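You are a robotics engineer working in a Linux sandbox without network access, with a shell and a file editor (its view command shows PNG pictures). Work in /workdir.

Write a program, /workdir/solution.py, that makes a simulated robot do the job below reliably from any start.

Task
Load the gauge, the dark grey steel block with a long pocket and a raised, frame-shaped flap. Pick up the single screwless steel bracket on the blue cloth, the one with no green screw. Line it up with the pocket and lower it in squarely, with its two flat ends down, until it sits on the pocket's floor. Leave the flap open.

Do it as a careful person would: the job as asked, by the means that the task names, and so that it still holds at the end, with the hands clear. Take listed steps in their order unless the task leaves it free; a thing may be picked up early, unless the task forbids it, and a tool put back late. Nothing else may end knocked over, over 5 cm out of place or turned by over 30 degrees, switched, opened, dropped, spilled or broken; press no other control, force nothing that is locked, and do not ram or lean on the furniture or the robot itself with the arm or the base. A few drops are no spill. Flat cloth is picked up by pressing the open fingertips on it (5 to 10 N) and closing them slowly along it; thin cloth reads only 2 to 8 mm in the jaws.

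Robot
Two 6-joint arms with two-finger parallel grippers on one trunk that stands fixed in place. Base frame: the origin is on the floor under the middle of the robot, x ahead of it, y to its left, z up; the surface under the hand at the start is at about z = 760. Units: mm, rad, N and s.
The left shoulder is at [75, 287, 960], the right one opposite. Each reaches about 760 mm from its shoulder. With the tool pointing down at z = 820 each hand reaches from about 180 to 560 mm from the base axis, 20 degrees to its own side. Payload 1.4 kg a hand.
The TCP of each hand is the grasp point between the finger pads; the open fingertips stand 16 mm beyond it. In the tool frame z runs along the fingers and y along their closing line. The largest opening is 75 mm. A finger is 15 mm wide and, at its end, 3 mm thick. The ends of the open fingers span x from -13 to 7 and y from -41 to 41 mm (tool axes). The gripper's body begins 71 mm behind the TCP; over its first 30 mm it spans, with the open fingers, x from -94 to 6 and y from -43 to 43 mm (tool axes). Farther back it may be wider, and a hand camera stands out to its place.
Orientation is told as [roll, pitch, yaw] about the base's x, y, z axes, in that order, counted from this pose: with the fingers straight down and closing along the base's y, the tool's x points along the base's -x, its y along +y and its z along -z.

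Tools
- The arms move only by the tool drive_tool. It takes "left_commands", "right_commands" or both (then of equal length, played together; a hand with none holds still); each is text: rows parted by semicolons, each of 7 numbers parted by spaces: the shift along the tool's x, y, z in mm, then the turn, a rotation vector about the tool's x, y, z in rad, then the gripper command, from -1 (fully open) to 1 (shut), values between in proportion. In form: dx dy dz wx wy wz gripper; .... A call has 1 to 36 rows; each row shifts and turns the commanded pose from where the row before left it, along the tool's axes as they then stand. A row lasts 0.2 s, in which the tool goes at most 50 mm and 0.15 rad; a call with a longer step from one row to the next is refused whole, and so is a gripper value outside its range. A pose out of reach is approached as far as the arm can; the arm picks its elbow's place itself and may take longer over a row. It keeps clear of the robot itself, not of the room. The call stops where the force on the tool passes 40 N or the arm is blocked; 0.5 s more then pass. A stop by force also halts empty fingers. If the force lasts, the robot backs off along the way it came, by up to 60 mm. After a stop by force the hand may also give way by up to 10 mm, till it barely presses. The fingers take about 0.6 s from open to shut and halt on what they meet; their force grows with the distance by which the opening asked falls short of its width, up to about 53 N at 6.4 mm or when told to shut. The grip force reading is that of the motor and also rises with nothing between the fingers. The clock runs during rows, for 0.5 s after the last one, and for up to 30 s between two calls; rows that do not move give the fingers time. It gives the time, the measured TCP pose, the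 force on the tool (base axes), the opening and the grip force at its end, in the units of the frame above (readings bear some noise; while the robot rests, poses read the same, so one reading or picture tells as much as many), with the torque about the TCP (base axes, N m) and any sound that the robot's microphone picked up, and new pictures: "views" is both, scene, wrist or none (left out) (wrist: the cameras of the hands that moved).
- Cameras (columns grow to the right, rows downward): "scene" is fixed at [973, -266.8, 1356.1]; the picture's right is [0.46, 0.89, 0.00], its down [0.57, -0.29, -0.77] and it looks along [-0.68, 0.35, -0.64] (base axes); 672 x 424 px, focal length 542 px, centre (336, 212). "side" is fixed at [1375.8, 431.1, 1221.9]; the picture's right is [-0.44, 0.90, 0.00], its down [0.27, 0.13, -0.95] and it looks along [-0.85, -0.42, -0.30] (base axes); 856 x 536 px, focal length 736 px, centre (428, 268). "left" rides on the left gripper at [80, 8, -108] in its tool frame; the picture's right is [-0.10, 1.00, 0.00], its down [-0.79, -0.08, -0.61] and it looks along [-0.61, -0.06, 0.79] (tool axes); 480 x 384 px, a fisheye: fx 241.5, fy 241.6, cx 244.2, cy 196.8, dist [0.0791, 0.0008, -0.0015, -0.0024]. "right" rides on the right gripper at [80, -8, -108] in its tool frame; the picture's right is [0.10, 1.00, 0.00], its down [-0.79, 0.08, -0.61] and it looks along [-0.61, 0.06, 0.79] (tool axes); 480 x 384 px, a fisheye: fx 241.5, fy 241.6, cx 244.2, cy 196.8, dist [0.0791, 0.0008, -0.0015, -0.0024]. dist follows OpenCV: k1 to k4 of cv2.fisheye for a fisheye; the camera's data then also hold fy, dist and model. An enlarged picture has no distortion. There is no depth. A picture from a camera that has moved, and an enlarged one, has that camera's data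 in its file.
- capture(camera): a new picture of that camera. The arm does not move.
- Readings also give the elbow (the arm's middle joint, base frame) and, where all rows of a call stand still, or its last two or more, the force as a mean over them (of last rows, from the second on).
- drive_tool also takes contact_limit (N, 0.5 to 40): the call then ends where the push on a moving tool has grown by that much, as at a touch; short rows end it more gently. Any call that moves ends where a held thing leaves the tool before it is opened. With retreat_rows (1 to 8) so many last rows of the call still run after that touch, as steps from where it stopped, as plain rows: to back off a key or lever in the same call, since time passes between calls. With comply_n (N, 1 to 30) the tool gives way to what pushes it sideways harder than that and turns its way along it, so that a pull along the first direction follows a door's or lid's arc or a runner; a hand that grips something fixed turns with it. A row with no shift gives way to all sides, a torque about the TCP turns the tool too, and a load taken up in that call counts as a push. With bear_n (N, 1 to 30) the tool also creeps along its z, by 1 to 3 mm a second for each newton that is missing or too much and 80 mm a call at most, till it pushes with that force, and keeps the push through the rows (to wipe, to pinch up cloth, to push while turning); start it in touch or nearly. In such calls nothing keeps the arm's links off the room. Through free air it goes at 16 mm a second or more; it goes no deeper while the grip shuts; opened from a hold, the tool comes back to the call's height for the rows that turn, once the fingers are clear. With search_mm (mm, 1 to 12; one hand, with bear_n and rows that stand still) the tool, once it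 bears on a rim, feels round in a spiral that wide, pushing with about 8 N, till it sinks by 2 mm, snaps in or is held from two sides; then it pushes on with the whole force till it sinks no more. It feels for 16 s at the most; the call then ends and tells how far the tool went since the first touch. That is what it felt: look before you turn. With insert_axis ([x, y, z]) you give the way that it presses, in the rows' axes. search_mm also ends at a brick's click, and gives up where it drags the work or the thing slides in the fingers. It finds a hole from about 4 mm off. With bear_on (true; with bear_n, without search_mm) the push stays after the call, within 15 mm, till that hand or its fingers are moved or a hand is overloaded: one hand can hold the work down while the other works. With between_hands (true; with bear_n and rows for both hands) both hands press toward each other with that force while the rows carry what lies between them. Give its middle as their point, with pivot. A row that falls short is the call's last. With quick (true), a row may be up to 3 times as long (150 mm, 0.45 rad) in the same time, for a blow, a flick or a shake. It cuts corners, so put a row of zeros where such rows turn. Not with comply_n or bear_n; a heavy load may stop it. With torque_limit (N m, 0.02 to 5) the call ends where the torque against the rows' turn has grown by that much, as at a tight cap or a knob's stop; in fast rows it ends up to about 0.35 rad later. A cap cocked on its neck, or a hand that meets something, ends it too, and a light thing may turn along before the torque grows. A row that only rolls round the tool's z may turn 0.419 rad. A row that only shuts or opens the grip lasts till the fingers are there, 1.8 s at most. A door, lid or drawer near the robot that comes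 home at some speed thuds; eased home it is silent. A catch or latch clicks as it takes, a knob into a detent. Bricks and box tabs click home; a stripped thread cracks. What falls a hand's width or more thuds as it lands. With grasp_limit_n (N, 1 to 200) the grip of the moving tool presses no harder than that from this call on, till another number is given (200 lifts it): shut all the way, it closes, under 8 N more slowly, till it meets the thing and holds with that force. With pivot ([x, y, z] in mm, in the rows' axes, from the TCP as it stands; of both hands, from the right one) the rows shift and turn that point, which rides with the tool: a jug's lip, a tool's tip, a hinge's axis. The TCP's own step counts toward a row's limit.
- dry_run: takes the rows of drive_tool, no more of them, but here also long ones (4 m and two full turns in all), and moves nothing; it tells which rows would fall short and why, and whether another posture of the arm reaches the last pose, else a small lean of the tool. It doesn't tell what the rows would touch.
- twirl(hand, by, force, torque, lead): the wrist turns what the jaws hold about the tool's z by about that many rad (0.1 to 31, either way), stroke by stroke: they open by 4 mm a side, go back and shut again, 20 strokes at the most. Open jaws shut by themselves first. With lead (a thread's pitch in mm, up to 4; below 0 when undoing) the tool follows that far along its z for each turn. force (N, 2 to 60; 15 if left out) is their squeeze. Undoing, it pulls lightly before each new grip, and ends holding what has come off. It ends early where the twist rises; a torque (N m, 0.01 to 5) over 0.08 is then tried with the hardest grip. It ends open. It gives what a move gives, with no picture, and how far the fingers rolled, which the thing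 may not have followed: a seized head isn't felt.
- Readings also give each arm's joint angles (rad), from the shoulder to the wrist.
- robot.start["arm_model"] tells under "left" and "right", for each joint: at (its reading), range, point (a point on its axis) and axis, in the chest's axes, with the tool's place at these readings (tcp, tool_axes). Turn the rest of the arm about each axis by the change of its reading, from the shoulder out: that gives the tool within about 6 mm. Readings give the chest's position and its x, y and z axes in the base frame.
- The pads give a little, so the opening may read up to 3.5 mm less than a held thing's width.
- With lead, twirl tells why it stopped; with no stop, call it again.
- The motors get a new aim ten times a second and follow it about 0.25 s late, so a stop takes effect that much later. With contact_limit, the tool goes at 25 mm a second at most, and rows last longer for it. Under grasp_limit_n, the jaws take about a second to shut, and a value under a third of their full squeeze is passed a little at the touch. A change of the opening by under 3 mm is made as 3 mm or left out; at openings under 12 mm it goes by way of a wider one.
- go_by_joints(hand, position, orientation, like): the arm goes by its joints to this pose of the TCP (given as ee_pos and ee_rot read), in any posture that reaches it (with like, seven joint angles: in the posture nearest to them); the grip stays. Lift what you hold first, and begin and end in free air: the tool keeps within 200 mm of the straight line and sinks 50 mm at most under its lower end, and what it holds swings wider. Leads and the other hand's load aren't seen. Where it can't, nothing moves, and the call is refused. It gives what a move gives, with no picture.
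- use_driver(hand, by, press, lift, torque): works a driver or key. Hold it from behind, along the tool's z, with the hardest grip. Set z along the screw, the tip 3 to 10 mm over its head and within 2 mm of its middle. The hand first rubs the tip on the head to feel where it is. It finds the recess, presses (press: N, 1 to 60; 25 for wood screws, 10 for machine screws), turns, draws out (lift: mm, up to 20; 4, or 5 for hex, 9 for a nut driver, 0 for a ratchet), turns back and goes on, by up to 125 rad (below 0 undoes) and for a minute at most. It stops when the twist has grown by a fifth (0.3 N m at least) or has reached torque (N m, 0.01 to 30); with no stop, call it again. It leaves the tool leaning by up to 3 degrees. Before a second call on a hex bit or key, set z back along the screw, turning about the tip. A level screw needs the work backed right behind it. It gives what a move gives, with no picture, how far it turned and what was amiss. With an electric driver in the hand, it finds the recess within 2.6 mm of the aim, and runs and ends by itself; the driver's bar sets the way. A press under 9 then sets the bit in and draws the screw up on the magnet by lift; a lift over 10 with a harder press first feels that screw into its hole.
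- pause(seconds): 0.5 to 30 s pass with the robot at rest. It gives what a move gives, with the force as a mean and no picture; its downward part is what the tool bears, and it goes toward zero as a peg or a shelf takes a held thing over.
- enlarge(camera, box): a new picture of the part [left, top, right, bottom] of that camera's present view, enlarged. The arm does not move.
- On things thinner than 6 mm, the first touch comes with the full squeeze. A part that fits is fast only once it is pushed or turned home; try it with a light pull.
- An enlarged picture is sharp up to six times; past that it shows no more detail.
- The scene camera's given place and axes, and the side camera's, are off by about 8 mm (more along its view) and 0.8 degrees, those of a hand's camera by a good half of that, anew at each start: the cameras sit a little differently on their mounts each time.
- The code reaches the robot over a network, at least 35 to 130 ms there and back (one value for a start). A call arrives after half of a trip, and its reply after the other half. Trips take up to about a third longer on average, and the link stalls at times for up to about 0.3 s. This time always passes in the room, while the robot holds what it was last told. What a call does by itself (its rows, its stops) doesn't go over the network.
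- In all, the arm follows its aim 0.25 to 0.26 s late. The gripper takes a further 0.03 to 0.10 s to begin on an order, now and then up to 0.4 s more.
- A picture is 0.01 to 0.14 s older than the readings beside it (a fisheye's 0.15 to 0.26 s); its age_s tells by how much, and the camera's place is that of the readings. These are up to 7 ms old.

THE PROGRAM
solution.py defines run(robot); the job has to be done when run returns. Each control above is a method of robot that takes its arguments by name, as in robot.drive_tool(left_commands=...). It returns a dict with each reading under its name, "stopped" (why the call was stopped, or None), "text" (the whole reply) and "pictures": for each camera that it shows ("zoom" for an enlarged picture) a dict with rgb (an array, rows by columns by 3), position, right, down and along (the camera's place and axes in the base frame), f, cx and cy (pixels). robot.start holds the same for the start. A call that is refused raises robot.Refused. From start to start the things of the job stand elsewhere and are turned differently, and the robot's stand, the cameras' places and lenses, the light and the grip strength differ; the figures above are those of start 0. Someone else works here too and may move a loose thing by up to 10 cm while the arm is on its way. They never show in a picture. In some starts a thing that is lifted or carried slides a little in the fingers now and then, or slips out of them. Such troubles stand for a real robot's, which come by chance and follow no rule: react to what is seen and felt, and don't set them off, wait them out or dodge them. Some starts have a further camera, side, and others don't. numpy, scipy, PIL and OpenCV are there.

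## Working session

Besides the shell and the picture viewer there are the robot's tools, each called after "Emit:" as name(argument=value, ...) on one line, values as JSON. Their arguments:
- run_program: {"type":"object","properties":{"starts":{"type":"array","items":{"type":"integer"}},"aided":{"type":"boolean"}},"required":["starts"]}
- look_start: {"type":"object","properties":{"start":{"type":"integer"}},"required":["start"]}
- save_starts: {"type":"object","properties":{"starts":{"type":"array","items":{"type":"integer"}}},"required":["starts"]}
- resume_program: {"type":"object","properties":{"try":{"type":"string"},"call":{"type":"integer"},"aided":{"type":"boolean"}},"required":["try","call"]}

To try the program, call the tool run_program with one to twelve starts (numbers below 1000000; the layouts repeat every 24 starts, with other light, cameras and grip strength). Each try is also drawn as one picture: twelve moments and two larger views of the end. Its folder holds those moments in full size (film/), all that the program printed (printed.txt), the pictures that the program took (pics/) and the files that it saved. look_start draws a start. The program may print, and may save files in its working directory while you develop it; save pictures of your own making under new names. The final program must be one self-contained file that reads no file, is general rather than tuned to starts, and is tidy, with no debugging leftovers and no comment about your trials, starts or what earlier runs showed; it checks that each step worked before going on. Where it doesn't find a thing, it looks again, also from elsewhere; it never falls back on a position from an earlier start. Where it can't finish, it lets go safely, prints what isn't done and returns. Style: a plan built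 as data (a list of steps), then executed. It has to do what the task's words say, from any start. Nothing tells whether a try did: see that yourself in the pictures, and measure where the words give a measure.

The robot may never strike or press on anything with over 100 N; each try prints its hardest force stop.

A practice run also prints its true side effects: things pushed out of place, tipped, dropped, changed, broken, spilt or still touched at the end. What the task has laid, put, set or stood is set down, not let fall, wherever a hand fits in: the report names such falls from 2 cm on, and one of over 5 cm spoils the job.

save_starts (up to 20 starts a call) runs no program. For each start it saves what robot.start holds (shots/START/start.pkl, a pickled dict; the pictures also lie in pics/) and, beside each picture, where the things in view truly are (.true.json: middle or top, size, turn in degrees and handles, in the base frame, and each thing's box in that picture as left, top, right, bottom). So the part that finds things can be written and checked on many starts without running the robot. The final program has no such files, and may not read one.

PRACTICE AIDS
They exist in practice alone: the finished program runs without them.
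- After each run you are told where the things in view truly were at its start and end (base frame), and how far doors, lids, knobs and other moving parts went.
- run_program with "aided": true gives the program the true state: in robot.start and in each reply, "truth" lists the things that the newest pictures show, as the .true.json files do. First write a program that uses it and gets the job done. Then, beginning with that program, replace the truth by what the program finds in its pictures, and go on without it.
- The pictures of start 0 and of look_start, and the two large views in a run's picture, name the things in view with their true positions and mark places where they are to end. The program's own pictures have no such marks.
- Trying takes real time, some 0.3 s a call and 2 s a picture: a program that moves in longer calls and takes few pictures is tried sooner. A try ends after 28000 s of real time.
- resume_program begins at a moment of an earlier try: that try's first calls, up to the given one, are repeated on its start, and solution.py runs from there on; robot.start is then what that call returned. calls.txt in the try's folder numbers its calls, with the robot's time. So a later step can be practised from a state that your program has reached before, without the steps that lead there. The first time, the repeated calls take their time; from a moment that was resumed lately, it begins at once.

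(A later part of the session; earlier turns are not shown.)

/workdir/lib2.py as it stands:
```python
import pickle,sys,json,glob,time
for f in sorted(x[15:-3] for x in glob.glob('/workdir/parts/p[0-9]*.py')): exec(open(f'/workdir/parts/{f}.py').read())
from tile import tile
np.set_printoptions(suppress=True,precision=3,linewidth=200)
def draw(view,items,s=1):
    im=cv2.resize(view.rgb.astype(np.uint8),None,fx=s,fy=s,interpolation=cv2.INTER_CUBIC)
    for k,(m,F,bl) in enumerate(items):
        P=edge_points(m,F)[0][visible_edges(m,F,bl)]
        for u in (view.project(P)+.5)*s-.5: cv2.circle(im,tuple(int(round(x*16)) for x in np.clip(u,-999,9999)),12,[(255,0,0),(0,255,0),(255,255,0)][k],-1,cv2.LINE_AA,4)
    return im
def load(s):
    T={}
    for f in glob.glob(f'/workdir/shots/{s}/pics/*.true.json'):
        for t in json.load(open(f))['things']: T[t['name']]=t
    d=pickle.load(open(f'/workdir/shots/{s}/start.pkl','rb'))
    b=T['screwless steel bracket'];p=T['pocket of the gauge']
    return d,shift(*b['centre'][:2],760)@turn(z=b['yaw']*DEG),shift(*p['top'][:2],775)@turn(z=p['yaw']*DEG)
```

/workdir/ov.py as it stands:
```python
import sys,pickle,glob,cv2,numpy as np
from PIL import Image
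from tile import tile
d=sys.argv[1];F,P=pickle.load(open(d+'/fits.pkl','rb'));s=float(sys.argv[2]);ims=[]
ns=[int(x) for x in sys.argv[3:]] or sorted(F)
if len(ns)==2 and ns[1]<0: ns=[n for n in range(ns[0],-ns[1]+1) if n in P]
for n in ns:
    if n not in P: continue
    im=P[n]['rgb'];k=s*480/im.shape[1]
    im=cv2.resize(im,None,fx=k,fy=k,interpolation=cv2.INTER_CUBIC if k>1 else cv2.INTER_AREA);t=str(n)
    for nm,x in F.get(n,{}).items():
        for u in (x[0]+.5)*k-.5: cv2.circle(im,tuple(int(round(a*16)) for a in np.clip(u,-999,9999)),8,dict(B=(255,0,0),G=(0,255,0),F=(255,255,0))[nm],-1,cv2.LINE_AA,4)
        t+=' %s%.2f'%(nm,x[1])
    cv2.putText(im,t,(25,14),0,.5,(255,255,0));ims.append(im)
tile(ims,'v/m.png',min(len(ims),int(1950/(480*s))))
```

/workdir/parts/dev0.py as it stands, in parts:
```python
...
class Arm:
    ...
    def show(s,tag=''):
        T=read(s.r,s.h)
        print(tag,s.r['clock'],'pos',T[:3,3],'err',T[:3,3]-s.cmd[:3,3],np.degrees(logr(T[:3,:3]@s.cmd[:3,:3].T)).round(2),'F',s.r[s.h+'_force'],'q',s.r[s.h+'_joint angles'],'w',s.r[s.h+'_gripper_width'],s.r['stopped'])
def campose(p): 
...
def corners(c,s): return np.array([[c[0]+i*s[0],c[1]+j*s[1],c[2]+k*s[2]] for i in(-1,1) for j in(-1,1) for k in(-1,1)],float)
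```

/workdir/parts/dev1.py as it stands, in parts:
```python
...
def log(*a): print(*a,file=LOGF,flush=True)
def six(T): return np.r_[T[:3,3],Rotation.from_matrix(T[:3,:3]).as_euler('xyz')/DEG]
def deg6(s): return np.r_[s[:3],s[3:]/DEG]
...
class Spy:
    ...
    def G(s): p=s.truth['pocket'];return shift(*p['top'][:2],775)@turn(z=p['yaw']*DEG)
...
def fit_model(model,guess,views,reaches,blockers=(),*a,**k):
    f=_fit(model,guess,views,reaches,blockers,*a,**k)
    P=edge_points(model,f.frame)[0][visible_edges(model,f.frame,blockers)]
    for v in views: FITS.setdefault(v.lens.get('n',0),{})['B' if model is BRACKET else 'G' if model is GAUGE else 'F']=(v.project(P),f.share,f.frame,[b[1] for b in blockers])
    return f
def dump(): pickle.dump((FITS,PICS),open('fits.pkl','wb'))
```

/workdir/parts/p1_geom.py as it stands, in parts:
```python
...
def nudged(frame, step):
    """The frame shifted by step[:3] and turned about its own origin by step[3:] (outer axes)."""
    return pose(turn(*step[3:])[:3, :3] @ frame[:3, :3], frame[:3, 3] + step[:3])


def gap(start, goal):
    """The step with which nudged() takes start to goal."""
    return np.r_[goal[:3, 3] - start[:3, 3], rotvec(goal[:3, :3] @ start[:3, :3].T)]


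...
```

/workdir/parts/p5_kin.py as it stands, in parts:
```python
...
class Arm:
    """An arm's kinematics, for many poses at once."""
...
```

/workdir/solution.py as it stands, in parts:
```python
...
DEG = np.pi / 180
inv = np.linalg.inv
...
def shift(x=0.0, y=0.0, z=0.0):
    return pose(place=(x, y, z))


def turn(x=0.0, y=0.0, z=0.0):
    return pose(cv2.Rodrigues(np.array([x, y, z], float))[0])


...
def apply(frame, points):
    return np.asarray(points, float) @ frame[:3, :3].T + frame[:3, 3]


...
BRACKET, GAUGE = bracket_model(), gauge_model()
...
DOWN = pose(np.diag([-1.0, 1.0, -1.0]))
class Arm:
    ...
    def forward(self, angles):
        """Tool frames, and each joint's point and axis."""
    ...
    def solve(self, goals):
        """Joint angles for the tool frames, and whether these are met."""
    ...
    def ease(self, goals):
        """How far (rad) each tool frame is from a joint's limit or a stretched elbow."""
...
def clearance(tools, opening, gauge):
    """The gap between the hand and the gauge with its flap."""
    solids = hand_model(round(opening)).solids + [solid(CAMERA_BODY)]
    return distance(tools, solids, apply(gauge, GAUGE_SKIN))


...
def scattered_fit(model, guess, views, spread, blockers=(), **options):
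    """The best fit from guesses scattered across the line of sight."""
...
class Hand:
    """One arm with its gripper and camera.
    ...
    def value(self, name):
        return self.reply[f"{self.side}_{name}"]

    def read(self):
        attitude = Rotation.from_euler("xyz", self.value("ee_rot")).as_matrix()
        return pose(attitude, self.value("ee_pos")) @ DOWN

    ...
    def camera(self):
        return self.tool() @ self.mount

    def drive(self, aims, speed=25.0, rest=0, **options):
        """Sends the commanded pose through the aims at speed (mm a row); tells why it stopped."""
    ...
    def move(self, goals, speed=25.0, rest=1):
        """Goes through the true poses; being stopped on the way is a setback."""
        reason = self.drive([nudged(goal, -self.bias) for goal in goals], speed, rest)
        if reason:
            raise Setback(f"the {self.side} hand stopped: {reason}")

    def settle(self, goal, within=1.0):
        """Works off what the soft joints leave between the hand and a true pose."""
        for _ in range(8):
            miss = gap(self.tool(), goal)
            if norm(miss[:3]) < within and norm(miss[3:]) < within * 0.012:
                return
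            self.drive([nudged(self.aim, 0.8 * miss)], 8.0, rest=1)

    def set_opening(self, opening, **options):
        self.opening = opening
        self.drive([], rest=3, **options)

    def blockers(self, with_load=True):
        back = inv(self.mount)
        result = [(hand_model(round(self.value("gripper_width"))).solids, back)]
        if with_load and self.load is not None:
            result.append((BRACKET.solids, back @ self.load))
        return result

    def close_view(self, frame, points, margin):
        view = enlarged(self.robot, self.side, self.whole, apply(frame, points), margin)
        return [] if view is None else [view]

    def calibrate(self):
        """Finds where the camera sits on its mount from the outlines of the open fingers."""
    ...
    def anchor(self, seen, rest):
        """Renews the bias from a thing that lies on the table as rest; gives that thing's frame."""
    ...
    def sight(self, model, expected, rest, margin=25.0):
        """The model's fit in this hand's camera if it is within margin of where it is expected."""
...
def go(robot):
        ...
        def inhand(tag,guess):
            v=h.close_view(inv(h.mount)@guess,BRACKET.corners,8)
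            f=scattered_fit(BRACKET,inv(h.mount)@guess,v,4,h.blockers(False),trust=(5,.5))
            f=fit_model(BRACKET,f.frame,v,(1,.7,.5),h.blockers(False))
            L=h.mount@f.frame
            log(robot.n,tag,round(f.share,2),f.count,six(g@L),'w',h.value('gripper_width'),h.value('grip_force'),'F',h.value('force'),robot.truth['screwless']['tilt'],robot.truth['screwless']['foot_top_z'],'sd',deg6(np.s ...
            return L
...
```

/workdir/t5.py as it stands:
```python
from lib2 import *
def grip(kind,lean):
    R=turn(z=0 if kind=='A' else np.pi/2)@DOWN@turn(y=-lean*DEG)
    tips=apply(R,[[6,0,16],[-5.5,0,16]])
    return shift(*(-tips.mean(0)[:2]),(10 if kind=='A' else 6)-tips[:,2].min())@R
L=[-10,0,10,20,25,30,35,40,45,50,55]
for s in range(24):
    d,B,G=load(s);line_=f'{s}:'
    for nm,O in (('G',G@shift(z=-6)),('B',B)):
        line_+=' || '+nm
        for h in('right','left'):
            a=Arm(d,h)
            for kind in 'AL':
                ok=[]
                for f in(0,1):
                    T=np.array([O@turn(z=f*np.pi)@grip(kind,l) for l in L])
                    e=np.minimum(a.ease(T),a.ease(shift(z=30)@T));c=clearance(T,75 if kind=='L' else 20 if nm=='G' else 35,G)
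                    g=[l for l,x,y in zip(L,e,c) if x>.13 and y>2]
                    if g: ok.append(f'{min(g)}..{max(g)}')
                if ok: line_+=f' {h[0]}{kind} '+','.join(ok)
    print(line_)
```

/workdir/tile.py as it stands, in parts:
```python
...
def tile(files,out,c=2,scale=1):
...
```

View /workdir/start0/pics/000_scene.png

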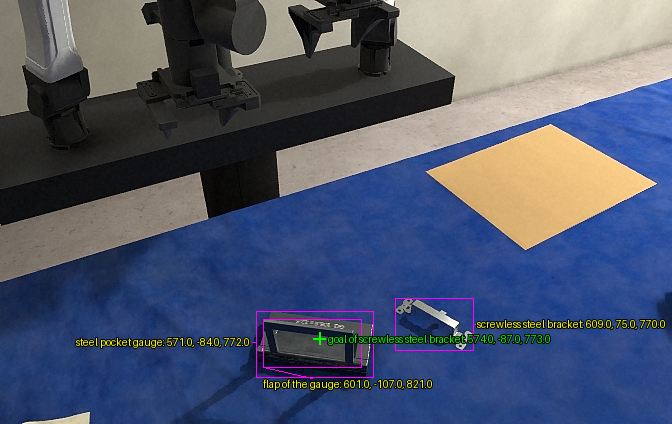

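```bash
cd /workdir && cat lst.py tile.py; python3 lst.py 2>&1 | head -30; python3 t5.py
```

```text
import json,glob,pickle,numpy as np,sys,os
for s in sorted(int(x) for x in os.listdir('shots')):
    T={}
    for f in glob.glob(f'shots/{s}/pics/*.true.json'):
        for t in json.load(open(f))['things']: T[t['name']]=t
    d=pickle.load(open(f'shots/{s}/start.pkl','rb'))
    b=T['screwless steel bracket'];g=T['steel pocket gauge'];p=T['pocket of the gauge'];f=T['flap of the gauge']
    print(s,'B',b['centre'],b['size'],b['yaw'],b['tilt'],'G',g['centre'],g['size'],g['yaw'],'P',p['top'],p['size'],'F',f['centre'],f['now'],list(d['pictures']),[k for k in T if k not in('screwless steel bracket','steel pocket gauge','pocket of the gauge','flap of the gauge')], d['chest position'])
import sys
from PIL import Image,ImageDraw
def tile(files,out,c=2,scale=1):
    ims=[Image.open(f).convert('RGB') if isinstance(f,str) else Image.fromarray(f) for f in files]
    ims=[i.resize((int(i.size[0]*scale),int(i.size[1]*scale)),Image.LANCZOS) for i in ims]
    w=max(i.size[0] for i in ims);h=max(i.size[1] for i in ims)
    M=Image.new('RGB',(w*c,h*((len(ims)+c-1)//c)))
    for i,im in enumerate(ims):
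        ImageDraw.Draw(im).text((3,3),files[i][-30:] if isinstance(files[i],str) else str(i),fill=(255,255,0))
        M.paste(im,((i%c)*w,(i//c)*h))
    M.save(out)
if __name__=='__main__':
    tile(sys.argv[3:],'v/m.png',int(sys.argv[1]),float(sys.argv[2]))
0 B [609.0, 75.0, 770.0] [106.0, 33.0, 20.0] 24.0 0 G [571.0, -84.0, 772.0] [140.0, 72.0, 24.0] -126.0 P [574.0, -87.0, 769.0] [107.0, 34.0] F [601.0, -107.0, 821.0] 100.0 ['scene', 'right', 'left', 'side'] [] [-0.2, 0.3, 960.0]
1 B [426.0, 110.0, 770.0] [106.0, 33.0, 20.0] 98.0 0 G [634.0, -72.0, 772.0] [140.0, 72.0, 24.0] -69.0 P [638.0, -71.0, 769.0] [107.0, 34.0] F [670.0, -59.0, 821.0] 100.0 ['scene', 'right', 'left', 'side'] ['brown liner paper'] [0.1, -0.1, 960.0]
2 B [583.0, 50.0, 770.0] [106.0, 33.0, 20.0] -78.0 0 G [510.0, -238.0, 772.0] [140.0, 72.0, 24.0] 138.0 P [507.0, -241.0, 769.0] [107.0, 34.0] F [484.0, -266.0, 821.0] 100.0 ['scene', 'right', 'left', 'side'] ['brown liner paper'] [0.0, 0.0, 959.9]
3 B [502.0, -68.0, 770.0] [106.0, 33.0, 20.0] -115.0 0 G [482.0, -211.0, 772.0] [140.0, 72.0, 24.0] 32.0 P [480.0, -208.0, 769.0] [107.0, 34.0] F [462.0, -179.0, 821.0] 100.0 ['scene', 'right', 'left', 'side'] ['brown liner paper'] [0.0, 0.0, 959.9]
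4 B [456.0, 114.0, 770.0] [106.0, 33.0, 20.0] -72.0 0 G [546.0, -86.0, 772.0] [140.0, 72.0, 24.0] 152.0 P [544.0, -90.0, 769.0] [107.0, 34.0] F [528.0, -120.0, 821.0] 100.0 ['scene', 'right', 'left', 'side'] ['brown liner paper'] [-0.1, -0.0, 959.8]
5 B [445.0, 124.0, 770.0] [106.0, 33.0, 20.0] -162.0 0 G [408.0, 6.0, 772.0] [140.0, 72.0, 24.0] -30.0 P [410.0, 9.0, 769.0] [107.0, 34.0] F [427.0, 39.0, 821.0] 100.0 ['scene', 'right', 'left', 'side'] ['brown liner paper'] [-0.1, -0.1, 960.0]
6 B [430.0, 66.0, 770.0] [106.0, 33.0, 20.0] 161.0 0 G [455.0, -42.0, 772.0] [140.0, 72.0, 24.0] 19.0 P [454.0, -38.0, 769.0] [107.0, 34.0] F [443.0, -6.0, 821.0] 100.0 ['scene', 'right', 'left', 'side'] ['brown liner paper'] [0.1, 0.0, 960.0]
7 B [356.0, 116.0, 770.0] [106.0, 33.0, 20.0] -112.0 0 G [344.0, -136.0, 772.0] [140.0, 72.0, 24.0] -64.0 P [348.0, -134.0, 769.0] [107.0, 34.0] F [379.0, -119.0, 821.0] 100.0 ['scene', 'right', 'left', 'side'] ['brown liner paper'] [0.0, -0.1, 959.7]
8 B [325.0, 100.0, 770.0] [106.0, 33.0, 20.0] 90.0 0 G [427.0, -82.0, 772.0] [140.0, 72.0, 24.0] 56.0 P [424.0, -80.0, 769.0] [107.0, 34.0] F [396.0, -61.0, 821.0] 100.0 ['scene', 'right', 'left', 'side'] ['brown liner paper'] [0.1, -0.1, 960.0]
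9 B [661.0, 149.0, 770.0] [106.0, 33.0, 20.0] -179.0 0 G [482.0, -161.0, 772.0] [140.0, 72.0, 24.0] 120.0 P [478.0, -163.0, 769.0] [107.0, 34.0] F [449.0, -180.0, 821.0] 100.0 ['scene', 'right', 'left', 'side'] ['brown liner paper'] [-0.1, 0.0, 960.0]
10 B [423.0, 17.0, 770.0] [106.0, 33.0, 20.0] 150.0 0 G [426.0, -140.0, 772.0] [140.0, 72.0, 24.0] -162.0 P [427.0, -144.0, 769.0] [107.0, 34.0] F [437.0, -176.0, 821.0] 100.0 ['scene', 'right', 'left', 'side'] ['brown liner paper'] [0.0, 0.2, 960.0]
11 B [652.0, 79.0, 770.0] [106.0, 33.0, 20.0] 177.0 0 G [512.0, -188.0, 772.0] [140.0, 72.0, 24.0] -91.0 P [516.0, -188.0, 769.0] [107.0, 34.0] F [550.0, -188.0, 821.0] 100.0 ['scene', 'right', 'left', 'side'] ['brown liner paper'] [-0.1, 0.0, 959.9]
12 B [470.0, 110.0, 770.0] [106.0, 33.0, 20.0] -49.0 0 G [539.0, -238.0, 772.0] [140.0, 72.0, 24.0] -31.0 P [541.0, -235.0, 769.0] [107.0, 34.0] F [559.0, -206.0, 821.0] 100.0 ['scene', 'right', 'left', 'side'] ['brown liner paper', 'cream rag'] [-0.0, -0.1, 960.0]
13 B [372.0, 92.0, 770.0] [106.0, 33.0, 20.0] 62.0 0 G [388.0, -147.0, 772.0] [140.0, 72.0, 24.0] -172.0 P [389.0, -151.0, 769.0] [107.0, 34.0] F [394.0, -184.0, 821.0] 100.0 ['scene', 'right', 'left', 'side'] ['brown liner paper'] [-0.1, 0.1, 959.9]
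14 B [693.0, 105.0, 770.0] [106.0, 33.0, 20.0] 123.0 0 G [664.0, -114.0, 772.0] [140.0, 72.0, 24.0] -104.0 P [668.0, -115.0, 769.0] [107.0, 34.0] F [701.0, -123.0, 821.0] 100.0 ['scene', 'right', 'left', 'side'] ['brown liner paper'] [-0.0, -0.0, 960.1]
15 B [430.0, 90.0, 770.0] [106.0, 33.0, 20.0] 19.0 0 G [393.0, -119.0, 772.0] [140.0, 72.0, 24.0] -122.0 P [396.0, -121.0, 769.0] [107.0, 34.0] F [425.0, -139.0, 821.0] 100.0 ['scene', 'right', 'left', 'side'] ['brown liner paper'] [0.1, -0.1, 960.0]
16 B [385.0, 135.0, 770.0] [106.0, 33.0, 20.0] 17.0 0 G [398.0, -192.0, 772.0] [140.0, 72.0, 24.0] -1.0 P [398.0, -188.0, 769.0] [107.0, 34.0] F [399.0, -154.0, 821.0] 100.0 ['scene', 'right', 'left', 'side'] ['brown liner paper'] [-0.1, -0.2, 959.8]
17 B [487.0, -17.0, 770.0] [106.0, 33.0, 20.0] -98.0 0 G [349.0, -230.0, 772.0] [140.0, 72.0, 24.0] 53.0 P [346.0, -228.0, 769.0] [107.0, 34.0] F [319.0, -208.0, 821.0] 100.0 ['scene', 'right', 'left', 'side'] ['brown liner paper', 'cream rag'] [0.1, 0.2, 960.1]
18 B [429.0, 103.0, 770.0] [106.0, 33.0, 20.0] 9.0 0 G [457.0, -73.0, 772.0] [140.0, 72.0, 24.0] -57.0 P [460.0, -71.0, 769.0] [107.0, 34.0] F [489.0, -53.0, 821.0] 100.0 ['scene', 'right', 'left', 'side'] ['brown liner paper'] [-0.1, -0.0, 960.0]
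19 B [407.0, 118.0, 770.0] [106.0, 33.0, 20.0] 6.0 0 G [397.0, -62.0, 772.0] [140.0, 72.0, 24.0] -76.0 P [401.0, -61.0, 769.0] [107.0, 34.0] F [434.0, -53.0, 821.0] 100.0 ['scene', 'right', 'left', 'side'] ['brown liner paper'] [-0.4, 0.0, 960.1]
20 B [620.0, 82.0, 770.0] [106.0, 33.0, 20.0] -46.0 0 G [575.0, -129.0, 772.0] [140.0, 72.0, 24.0] -54.0 P [578.0, -127.0, 769.0] [107.0, 34.0] F [606.0, -107.0, 821.0] 100.0 ['scene', 'right', 'left', 'side'] ['brown liner paper'] [0.2, 0.0, 960.0]
21 B [494.0, 116.0, 770.0] [106.0, 33.0, 20.0] -68.0 0 G [495.0, -154.0, 772.0] [140.0, 72.0, 24.0] -63.0 P [499.0, -152.0, 769.0] [107.0, 34.0] F [529.0, -137.0, 821.0] 100.0 ['scene', 'right', 'left', 'side'] ['brown liner paper'] [0.0, -0.0, 960.1]
22 B [446.0, 86.0, 770.0] [106.0, 33.0, 20.0] 99.0 0 G [419.0, -221.0, 772.0] [140.0, 72.0, 24.0] -47.0 P [422.0, -218.0, 769.0] [107.0, 34.0] F [447.0, -195.0, 821.0] 100.0 ['scene', 'right', 'left', 'side'] ['brown liner paper'] [0.1, -0.1, 959.8]
23 B [464.0, -88.0, 770.0] [106.0, 33.0, 20.0] 6.0 0 G [468.0, -313.0, 772.0] [140.0, 72.0, 24.0] 102.0 P [464.0, -314.0, 769.0] [107.0, 34.0] F [431.0, -321.0, 821.0] 100.0 ['scene', 'right', 'left', 'side'] [] [-0.1, 0.1, 960.1]
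24 B [609.0, 75.0, 770.0] [106.0, 33.0, 20.0] 24.0 0 G [571.0, -84.0, 772.0] [140.0, 72.0, 24.0] -126.0 P [574.0, -87.0, 769.0] [107.0, 34.0] F [601.0, -107.0, 821.0] 100.0 ['scene', 'right', 'left', 'side'] ['brown liner paper'] [0.0, -0.1, 960.1]
25 B [426.0, 110.0, 770.0] [106.0, 33.0, 20.0] 98.0 0 G [634.0, -72.0, 772.0] [140.0, 72.0, 24.0] -69.0 P [638.0, -71.0, 769.0] [107.0, 34.0] F [670.0, -59.0, 821.0] 100.0 ['scene', 'right', 'left', 'side'] ['brown liner paper'] [0.0, -0.0, 960.1]
26 B [583.0, 50.0, 770.0] [106.0, 33.0, 20.0] -78.0 0 G [510.0, -238.0, 772.0] [140.0, 72.0, 24.0] 138.0 P [507.0, -241.0, 769.0] [107.0, 34.0] F [485.0, -266.0, 821.0] 100.0 ['scene', 'right', 'left', 'side'] ['brown liner paper'] [0.2, -0.1, 960.0]
27 B [502.0, -68.0, 770.0] [106.0, 33.0, 20.0] -115.0 0 G [482.0, -211.0, 772.0] [140.0, 72.0, 24.0] 32.0 P [480.0, -208.0, 769.0] [107.0, 34.0] F [462.0, -179.0, 821.0] 100.0 ['scene', 'right', 'left', 'side'] ['brown liner paper'] [0.1, -0.1, 960.1]
28 B [456.0, 114.0, 770.0] [106.0, 33.0, 20.0] -72.0 0 G [546.0, -86.0, 772.0] [140.0, 72.0, 24.0] 152.0 P [544.0, -90.0, 769.0] [107.0, 34.0] F [528.0, -120.0, 821.0] 100.0 ['scene', 'right', 'left', 'side'] ['brown liner paper'] [-0.1, -0.0, 960.0]
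29 B [445.0, 124.0, 770.0] [106.0, 33.0, 20.0] -162.0 0 G [408.0, 6.0, 772.0] [140.0, 72.0, 24.0] -30.0 P [410.0, 9.0, 769.0] [107.0, 34.0] F [427.0, 39.0, 821.0] 100.0 ['scene', 'right', 'left', 'side'] ['brown liner paper'] [0.0, 0.1, 959.8]
0: || G rA 25..25 rL 35..55 lL 45..55 || B rA 50..55 lA 40..55 lL 40..55
1: || G rL 40..55 || B rA 25..55 rL 25..55 lA -10..55 lL -10..55
2: || G rA 0..25 rL 0..20 || B rL 40..55 lA 40..55 lL 35..55
3: || G rA 0..25 rL -10..20 || B rA 10..10 rL 10..55 lL 30..55
4: || G rA 20..25 rL 20..20 || B rA 45..45 rL 30..55 lA -10..55 lL -10..55
5: || G rA 0..25,0..10 rL 30..55 lA 0..25 lL 30..30,-10..20 || B rA 30..30 lA -10..30 lL 30..55
6: || G rA 10..25 rL 30..55,-10..20 lA 20..25 lL 20..20 || B rA -10..-10,25..55 rL 20..20 lA 25..55 lL 35..55,-10..20
7: || G rA 0..25,0..25 rL 30..55 lA 20..25 || B rA 20..55 rL 20..55,-10..0 lA -10..55,-10..25 lL -10..55
8: || G rA 0..25 rL -10..20 lL 20..20 || B rA 10..55 rL 0..55 lA -10..55 lL -10..55
9: || G rA 0..25,0..25 rL 0..20 || B lA 40..55
10: || G rA 0..25 rL 30..35,-10..20 lL 30..55 || B rA -10..10,0..55 rL 10..45 lA 0..55 lL -10..55,-10..35
11: || G rA 0..20,0..25 rL 30..55 || B lA 40..55
12: || G rA 10..25 rL 30..55 || B rL 30..55 lA 0..55 lL -10..55,-10..0
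13: || G rA 0..25 rL -10..20 lL 30..55 || B rA 10..55 rL -10..10,10..55 lA -10..35,-10..50 lL -10..55
14: || G rL 45..55 || B
15: || G rA 0..25 rL 30..55,-10..-10 lL 30..55 || B rA 20..55 rL 30..55,-10..-10 lA -10..55 lL -10..55
16: || G rA 0..25 rL 30..55,-10..10 || B rA 20..55 rL 25..55 lA -10..55 lL -10..55
17: || G rA 0..25 rL -10..20 || B rA 20..55 rL 20..55 lA 25..55 lL 20..55
18: || G rA 0..25,0..25 rL 30..55 lA 20..25 || B rA 25..55 lA -10..55 lL 0..55
19: || G rA 0..10,0..25 rL 30..55 lA 10..25 lL 30..55 || B rA 25..55 lA -10..55 lL -10..55
20: || G rL 30..55 || B rL 50..55 lA 35..55
21: || G rA 0..25,0..25 rL 30..55 || B rL 35..55 lA 0..55 lL 0..55
22: || G rA 0..25 rL 30..55 || B rA 30..55 rL 25..55 lA -10..55 lL 0..55
23: || G rA 0..20,0..25 rL -10..20 || B rA 0..55 rL -10..45,-10..0 lA 30..55 lL 30..55
```

```bash
cd /workdir && cat > parts/x2.py <<'EOF'
def grip(kind,lean,side=0,depth=8):
    R=turn(x=side*DEG)@turn(z=0 if kind=='A' else np.pi/2)@DOWN@turn(y=-lean*DEG)
    tips=apply(R,[[6,0,16],[-5.5,0,16]])
    if kind=='L': return shift(*(-tips.mean(0)[:2]),6-tips[:,2].min())@R
    return shift(0,0,19.8)@R@shift(z=depth-16)
def run(robot):
    robot=Spy(robot)
    try: go(robot)
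    finally: dump()
def go(robot):
    h=Hand(robot,'right');o=Hand(robot,'left');o.move([shift(280,380,1000)@DOWN])
    log('cal',h.calibrate(),six(h.mount))
    B=robot.B();G=robot.G()
    kind,lean='A',15
    best=None
    for f in (0,1):
        for k in (0,1):
            g=shift(-14 if kind=='A' else 0)@turn(z=f*np.pi)@grip(kind,lean)
            S=G@shift(z=-6)@turn(z=k*np.pi)
            e=h.arm.ease(np.array([B@g,S@g])).min();c=clearance(S@g,20,G)[0]
            log(f,k,e,c)
            if c>2 and (best is None or e>best[0]): best=(e,g,k)
    _,g,k=best
    h.opening=30
    h.move([shift(z=120)@B@g,shift(z=60)@B@g],rest=2)
    for up in(22,0):
        fit=h.sight(BRACKET,B,np.eye(4));B=h.anchor(fit.frame,np.eye(4))
        log(robot.n,'sight',round(fit.share,2),six(B),'bias',deg6(h.bias))
        h.move([shift(z=up+3)@B@g],8);h.settle(shift(z=up)@B@g)
    def inhand(tag,guess,**kw):
        v=h.close_view(inv(h.mount)@guess,BRACKET.corners,8)
        f=scattered_fit(BRACKET,inv(h.mount)@guess,v,4,h.blockers(False),trust=(5,.5),**kw)
        f=fit_model(BRACKET,f.frame,v,(1,.7,.5),h.blockers(False),**kw)
        L=h.mount@f.frame
        log(robot.n,tag,round(f.share,2),f.count,six(g@L),'w',h.value('gripper_width'),h.value('grip_force'),'F',h.value('force'),'sd',deg6(np.sqrt(np.diag(f.spread))))
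        return L
    h.set_opening(0,grasp_limit_n=30)
    h.move([shift(z=25)@B@g],8)
    h.load=inhand('up',inv(g))
    seat=shift(z=-6)@turn(z=k*np.pi)
    h.move([shift(z=125)@B@g,shift(z=115)@G@seat@inv(h.load)],rest=2)
    for up in (60,35,30):
        fit=h.sight(GAUGE,G,shift(z=15));G=h.anchor(fit.frame,shift(z=15))
        log(robot.n,'G',round(fit.share,2),fit.count,six(G),'bias',deg6(h.bias),'sd',deg6(np.sqrt(np.diag(fit.spread))))
        h.move([shift(z=up+3)@G@seat@inv(h.load)],8);h.settle(shift(z=up)@G@seat@inv(h.load))
    print('STATE',robot.n,repr(dict(mount=h.mount.tolist(),load=h.load.tolist(),aim=h.aim.tolist(),bias=h.bias.tolist(),G=G.tolist(),k=k)),file=open('state.txt','w'))
    rec=[]
    q0=h.arm.solve(h.aim)[0][0]
    for j in range(6):
        amp=(0.02,0.025,0.025,0.05,0.05,0.05)[j]
        for i,a in enumerate([1,2,3,4,5,4,3,2,1,0,-1,-2,-3,-4,-5,-4,-3,-2,-1,0]):
            q=q0.copy();q[j]+=amp*a/5
            h.drive([h.arm.forward(q[None])[0][0]],rest=1)
            guess=inv(h.camera())@G
            v=h.close_view(guess,GAUGE.corners[GAUGE.corners[:,2]<10],5)
            fit=fit_model(GAUGE,guess,v,(3,2,1.5,1,.7,.5),h.blockers())
            rec.append((j,q,h.value('joint angles'),h.read(),h.aim,fit.frame,fit.share,h.value('force'),h.value('wrist_torque')))
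    pickle.dump((rec,h.mount,G,h.load,robot.start),open('rec.pkl','wb'))
EOF
cat parts/p[1-6]*.py parts/dev1.py parts/x2.py > solution.py
```

```text
(no output)
```

Emit:
run_program(starts=[13], aided=true)

```text
start 13: the program ran to its end; ended at 184 s after 273 calls; force stops 0; side effects: reject is still touched; picture: runs/009_start13/film.png
truly, at the start (base frame, mm): screwless steel bracket middle [372.0, 92.0, 770.0], turned 62.0 degrees; pocket of the gauge top [389.0, -151.0, 769.0], turned -172.0 degrees; flap of the gauge middle [394.0, -184.0, 821.0], turned to 100.0 degrees (shut 0.0, open 100.0); steel pocket gauge middle [388.0, -147.0, 772.0], turned -172.0 degrees; brown liner paper middle [420.0, 400.0, 760.0], its own corners [[556.0, 239.0, 760.0], [533.0, 579.0, 760.0], [283.0, 561.0, 760.0], [307.0, 222.0, 760.0]], 100% lying open
truly, at the end (base frame, mm): screwless steel bracket middle [388.0, -152.0, 807.0], turned 8.0 degrees; pocket of the gauge top [389.0, -151.0, 769.0], turned -172.0 degrees; flap of the gauge middle [394.0, -184.0, 821.0], turned to 100.0 degrees (shut 0.0, open 100.0); steel pocket gauge middle [388.0, -147.0, 772.0], turned -172.0 degrees; brown liner paper middle [420.0, 400.0, 760.0], its own corners [[556.0, 239.0, 760.0], [533.0, 579.0, 760.0], [283.0, 561.0, 760.0], [307.0, 222.0, 760.0]], 100% lying open; cream rag middle [540.0, -543.0, 777.0], its own corners [[533.0, -566.0, 761.0], [449.0, -556.0, 779.0], [533.0, -413.0, 761.0], [624.0, -553.0, 761.0]], 35% lying open
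truly, parts that move: flap of the gauge turns from 0 (shut) to 100 (open) degrees: 100 at the start, 100 to 100 on the way, 100 at the end
```

```bash
cd /workdir && cat runs/009_start13/log.txt && cat > t7.py <<'EOF'
from lib2 import *
import matplotlib; matplotlib.use('Agg'); import matplotlib.pyplot as plt
rec,mount,G,load_,start=pickle.load(open(sys.argv[1]+'/rec.pkl','rb'))
arm=Arm(start,'right')
fig,ax=plt.subplots(2,6,figsize=(19,8))
for j in range(6):
    R=[r for r in rec if r[0]==j]
    qc=np.array([r[1] for r in R]);qm=np.array([r[2] for r in R])[:,[0,1,3,4,5,6]]
    qr=arm.solve(np.array([r[3] for r in R]))[0]
    T=[G@inv(r[5])@inv(mount) for r in R]
    b=gap(T[0],R[0][3])
    qv=arm.solve(np.array([nudged(t,b) for t in T]))[0]
    c=qc[-1,j]
    ax[0,j].plot(qc[:,j]-c,qr[:,j]-c,'.-',qc[:,j]-c,qv[:,j]-c,'.-',qc[:,j]-c,qm[:,j]-qm[0,j]+qr[0,j]-c,'x')
    ax[1,j].plot(qv-qr)
    print(j,np.round([r[6] for r in R],2))
plt.tight_layout();plt.savefig('v/m.png')
EOF
python3 t7.py runs/009_start13
```

```text
cal True [  84.3    -9.95 -104.82  -37.64   -0.05   84.41]
0 0 -1.0 3.5467586517333984
0 1 0.43224168751612413 3.962887763977051
1 0 -1.0 3.5512924194335938
1 1 -1.0 3.749100685119629
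5 sight 0.94 [370.84  91.86 760.     0.     0.    59.62] bias [ 0.    0.   -1.82 -0.52 -1.2   0.  ]
15 sight 0.93 [372.49  90.67 760.     0.     0.    59.25] bias [ 0.    0.   -2.4  -0.34 -1.12  0.  ]
20 up 0.94 173 [ 0.57  0.17 -0.67  0.25 -0.24 -0.  ] w 10.7 27.7 F [-0.7, 0.7, -4.7] sd [0.08 0.08 0.33 0.15 0.19 0.13]
22 G 0.92 367 [ 390.44 -152.28  775.     -0.     -0.   -174.68] bias [ 0.    0.    0.84 -0.3  -0.79  0.  ] sd [0.05 0.15 0.34 0.15 0.08 0.08]
26 G 0.93 388 [ 390.91 -152.25  775.     -0.     -0.   -174.71] bias [ 0.    0.    0.53 -0.19 -0.89  0.  ] sd [0.05 0.11 0.29 0.14 0.1  0.1 ]
30 G 0.93 372 [ 390.31 -151.5   775.     -0.     -0.   -174.58] bias [ 0.    0.    0.43 -0.23 -0.72  0.  ] sd [0.05 0.1  0.27 0.15 0.11 0.11]Traceback (most recent call last):
  File "/workdir/t7.py", line 2, in <module>
    import matplotlib; matplotlib.use('Agg'); import matplotlib.pyplot as plt
    ^^^^^^^^^^^^^^^^^
ModuleNotFoundError: No module named 'matplotlib'
```

```bash
cd /workdir && cat > plot.py <<'EOF'
import numpy as np,cv2
from tile import tile
COL=[(0,0,255),(255,0,0),(0,150,0),(200,0,200),(0,170,170),(150,100,0),(0,0,0)]
def panel(series,title='',w=320,h=320,lines=True):
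    im=np.full((h,w,3),255,np.uint8)
    X=np.concatenate([s[0] for s in series]);Y=np.concatenate([s[1] for s in series])
    x0,x1,y0,y1=X.min(),X.max()+1e-9,Y.min(),Y.max()+1e-9
    for k,(x,y) in enumerate(series):
        P=np.c_[15+(np.array(x)-x0)/(x1-x0)*(w-30),h-20-(np.array(y)-y0)/(y1-y0)*(h-50)].round().astype(np.int32)
        if lines: cv2.polylines(im,[P],False,COL[k%7],1,cv2.LINE_AA)
        for p in P: cv2.circle(im,tuple(map(int,p)),2,COL[k%7],-1)
    cv2.putText(im,title,(20,12),0,.4,(0,0,0));cv2.putText(im,'x %.3g..%.3g y %.3g..%.3g'%(x0,x1,y0,y1),(5,h-5),0,.4,(0,0,0))
    cv2.rectangle(im,(0,0),(w-1,h-1),(128,128,128))
    return im
def show(ps,c): tile(ps,'v/m.png',c)
EOF
cat > t7.py <<'EOF'
from lib2 import *
from plot import *
rec,mount,G,load_,start=pickle.load(open(sys.argv[1]+'/rec.pkl','rb'))
arm=Arm(start,'right');a=[];b_=[]
for j in range(6):
    R=[r for r in rec if r[0]==j]
    qc=np.array([r[1] for r in R]);qm=np.array([r[2] for r in R])[:,[0,1,3,4,5,6]]
    qr=arm.solve(np.array([r[3] for r in R]))[0]
    T=[G@inv(r[5])@inv(mount) for r in R]
    b=gap(T[0],R[0][3])
    qv=arm.solve(np.array([nudged(t,b) for t in T]))[0]
    c=qc[-1,j];x=(qc[:,j]-c)*1e3
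    a.append(panel([(x,(qr[:,j]-c)*1e3),(x,(qv[:,j]-c)*1e3),(x,(qm[:,j]-qm[0,j]+qr[0,j]-c)*1e3)],f'j{j+1} read(blue) vision(red) joint(green)'))
    b_.append(panel([(np.arange(20),(qv-qr)[:,k]*1e3) for k in range(6)],'vision-read'))
    print(j,np.round([r[6] for r in R],2).min(), ((qm[:,j]-qm[0,j])*1e3).round())
show(a+b_,6)
EOF
python3 t7.py runs/009_start13
```

```text
0 0.87 [  0.   0.   4.   9.  12.  11.   9.   7.   4.   2.   0.  -5. -10. -17. -19. -19. -16. -14. -12.  -7.]
1 0.85 [ 0.  0. 13. 13. 23. 21. 21. 21. 21. 21. 14. 11.  7.  2. -8. -8. -8. -8. -8. -5.]
2 0.87 [  0.   4.   7.  13.  18.  18.  16.  14.  13.   4.   2.  -7.  -7. -17. -19. -19. -19. -15.  -5.  -5.]
3 0.86 [  0.  12.  18.  37.  47.  38.  35.  26.  11.   0.  -3. -14. -24. -37. -51. -47. -35. -31. -19.  -5.]
4 0.84 [  0.   5.  18.  24.  24.  24.  23.  16.   7.   0. -12. -17. -30. -42. -52. -44. -40. -35. -24. -12.]
5 0.87 [  0.  12.  23.  33.  35.  35.  30.  25.  11.   2.  -9. -21. -24. -35. -47. -47. -38. -31. -19.  -7.]
```

View /workdir/v/m.png

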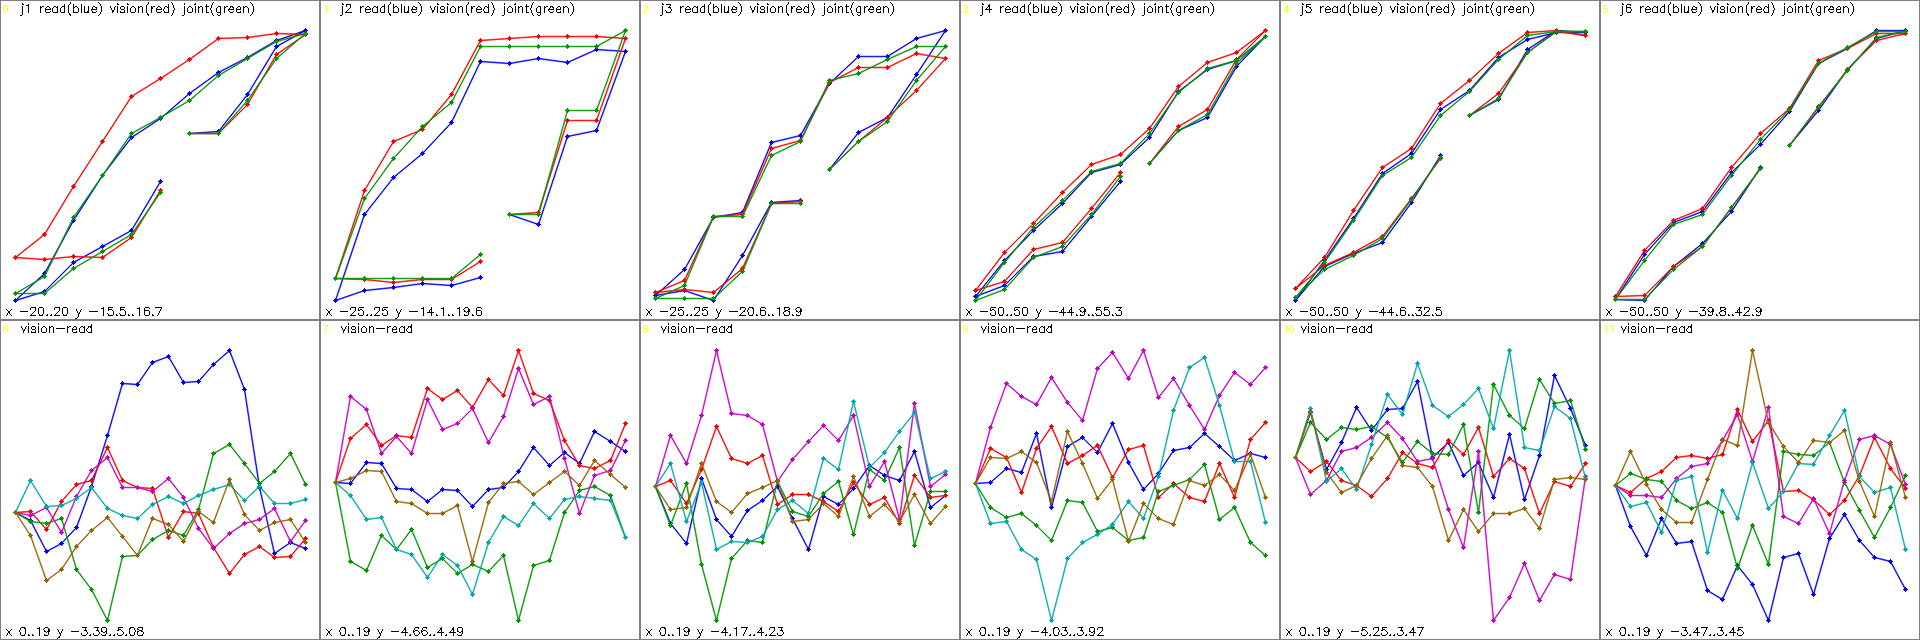

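```bash
cd /workdir && cat runs/009_start13/state.txt | cut -c1-200; head -40 runs/009_start13/calls.txt | cut -c1-120 | tail -12; python3 ov.py runs/009_start13 1.3 20 22 30; cp v/m.png v/m1.png; cat runs/008_start15/log.txt | grep -v press | cut -c1-150 | head -14
```

```text
STATE 33 {'mount': [[0.09740092789100233, -0.7880076999493104, -0.6079119377562603, 84.3027099385024], [0.9952448566593397, 0.07764534039047187, 0.05881221309199727, -9.950295039211415], [0.0008570525
29 35.7 s drive_tool
30 35.9 s enlarge
31 37.0 s drive_tool
32 38.0 s drive_tool
33 39.1 s drive_tool
34 40.1 s drive_tool
35 40.2 s enlarge
36 41.3 s drive_tool
37 41.4 s enlarge
38 42.5 s drive_tool
39 42.6 s enlarge
40 43.7 s drive_tool
cal True [  80.29   12.43 -102.86  -37.84   -0.05   95.64]
5 A 10 0 sight 0.95 [429.9   87.71 760.     0.    -0.    17.39] bias [ 0.    0.   -0.45 -0.7  -0.05  0.  ] true [430.0, 90.0, 770.0] 19.0
11 A 10 0 sight 0.92 [430.01  87.66 760.     0.    -0.    17.44] bias [ 0.    0.   -0.27 -0.59 -0.08  0.  ] true [430.0, 90.0, 770.0] 19.0
14 open 0.94 323 [ 0.64 -0.79 -0.41 -0.14 -0.09  0.12] w 30.0 0.0 F [-0.4, 0.1, 1.4] 0 [760.0, 780.0] sd [0.05 0.04 0.23 0.11 0.12 0.09]
16 shut 0.93 170 [ 1.06 -0.19  0.21 -0.57 -0.15 -0.2 ] w 10.4 54.0 F [-3.6, 2.3, -0.1] 0 [760.0, 781.0] sd [0.09 0.08 0.32 0.17 0.22 0.14]
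18 up 0.94 171 [ 1.1  -0.15  0.2  -0.53 -0.23 -0.17] w 10.4 54.2 F [0.6, -0.1, -2.4] 1 [776.0, 798.0] sd [0.09 0.08 0.31 0.17 0.22 0.14]
20 wait 0.95 172 [ 1.1  -0.14  0.2  -0.53 -0.23 -0.14] w 10.4 54.2 F [0.6, -0.1, -2.4] 1 [778.0, 800.0] sd [0.09 0.08 0.31 0.17 0.22 0.14]
40 L 40 0 sight 0.92 [433.46  87.57 760.     0.    -0.    18.17] bias [ 0.    0.    1.03 -0.74  0.52  0.  ] true [431.0, 90.0, 770.0] 19.0
44 L 40 0 sight 0.55 [432.87  89.88 760.    -0.    -0.    18.26] bias [ 0.    0.    2.46  1.66  1.28 -0.  ] true [431.0, 90.0, 770.0] 19.0
47 open 0.51 183 [-0.29 -0.19 -0.24 -3.75 -0.07  0.39] w 74.8 0.0 F [-1.8, -1.1, 1.4] 0 [760.0, 780.0] sd [0.09 0.05 0.41 0.33 0.38 0.08]
49 shut 0.48 185 [ 0.2  -0.29  0.31 -3.8  -0.17  0.49] w 66.4 53.7 F [-2.7, 0.5, 1.7] 0 [760.0, 781.0] sd [0.09 0.05 0.42 0.33 0.4  0.08]
51 up 0.39 152 [-0.05  0.18  0.46  0.88  0.15 -1.48] w 66.4 53.6 F [-0.4, 0.1, -3.5] 1 [775.0, 798.0] sd [0.15 0.05 0.41 0.37 0.52 0.1 ]
53 wait 0.36 140 [-0.    0.37  0.45  0.76  0.2  -1.51] w 66.4 53.6 F [-0.4, 0.1, -3.5] 1 [777.0, 799.0] sd [0.15 0.05 0.41 0.35 0.53 0.1 ]
70 L 10 0 sight 0.92 [435.11  82.88 760.     0.    -0.    19.33] bias [ 0.    0.   -0.21 -0.8   0.18  0.  ] true [434.0, 86.0, 770.0] 21.0
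```

View /workdir/v/m1.png

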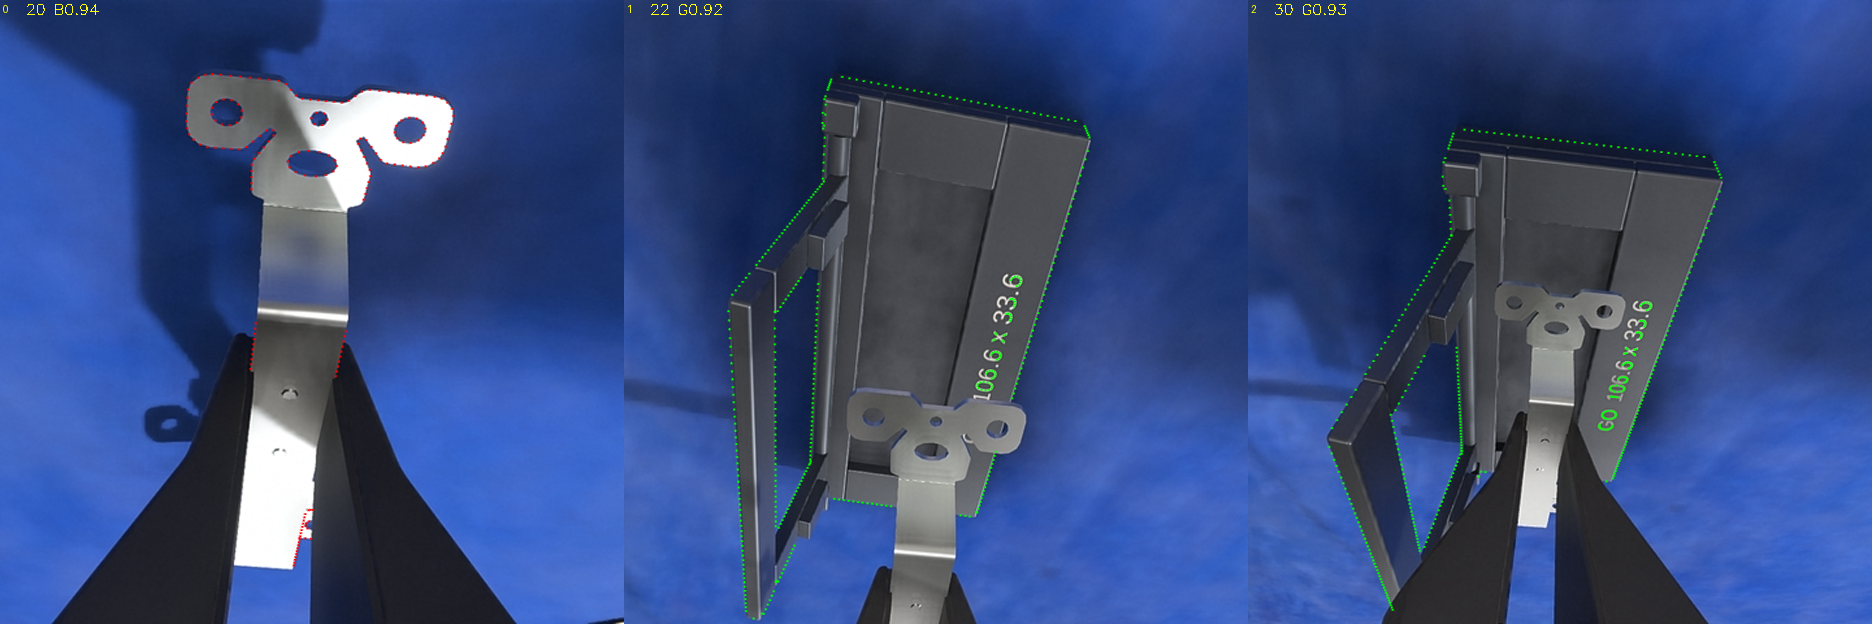

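```bash
cd /workdir && python3 ov.py runs/008_start15 2.0 40 51
```

```text
(no output)
```

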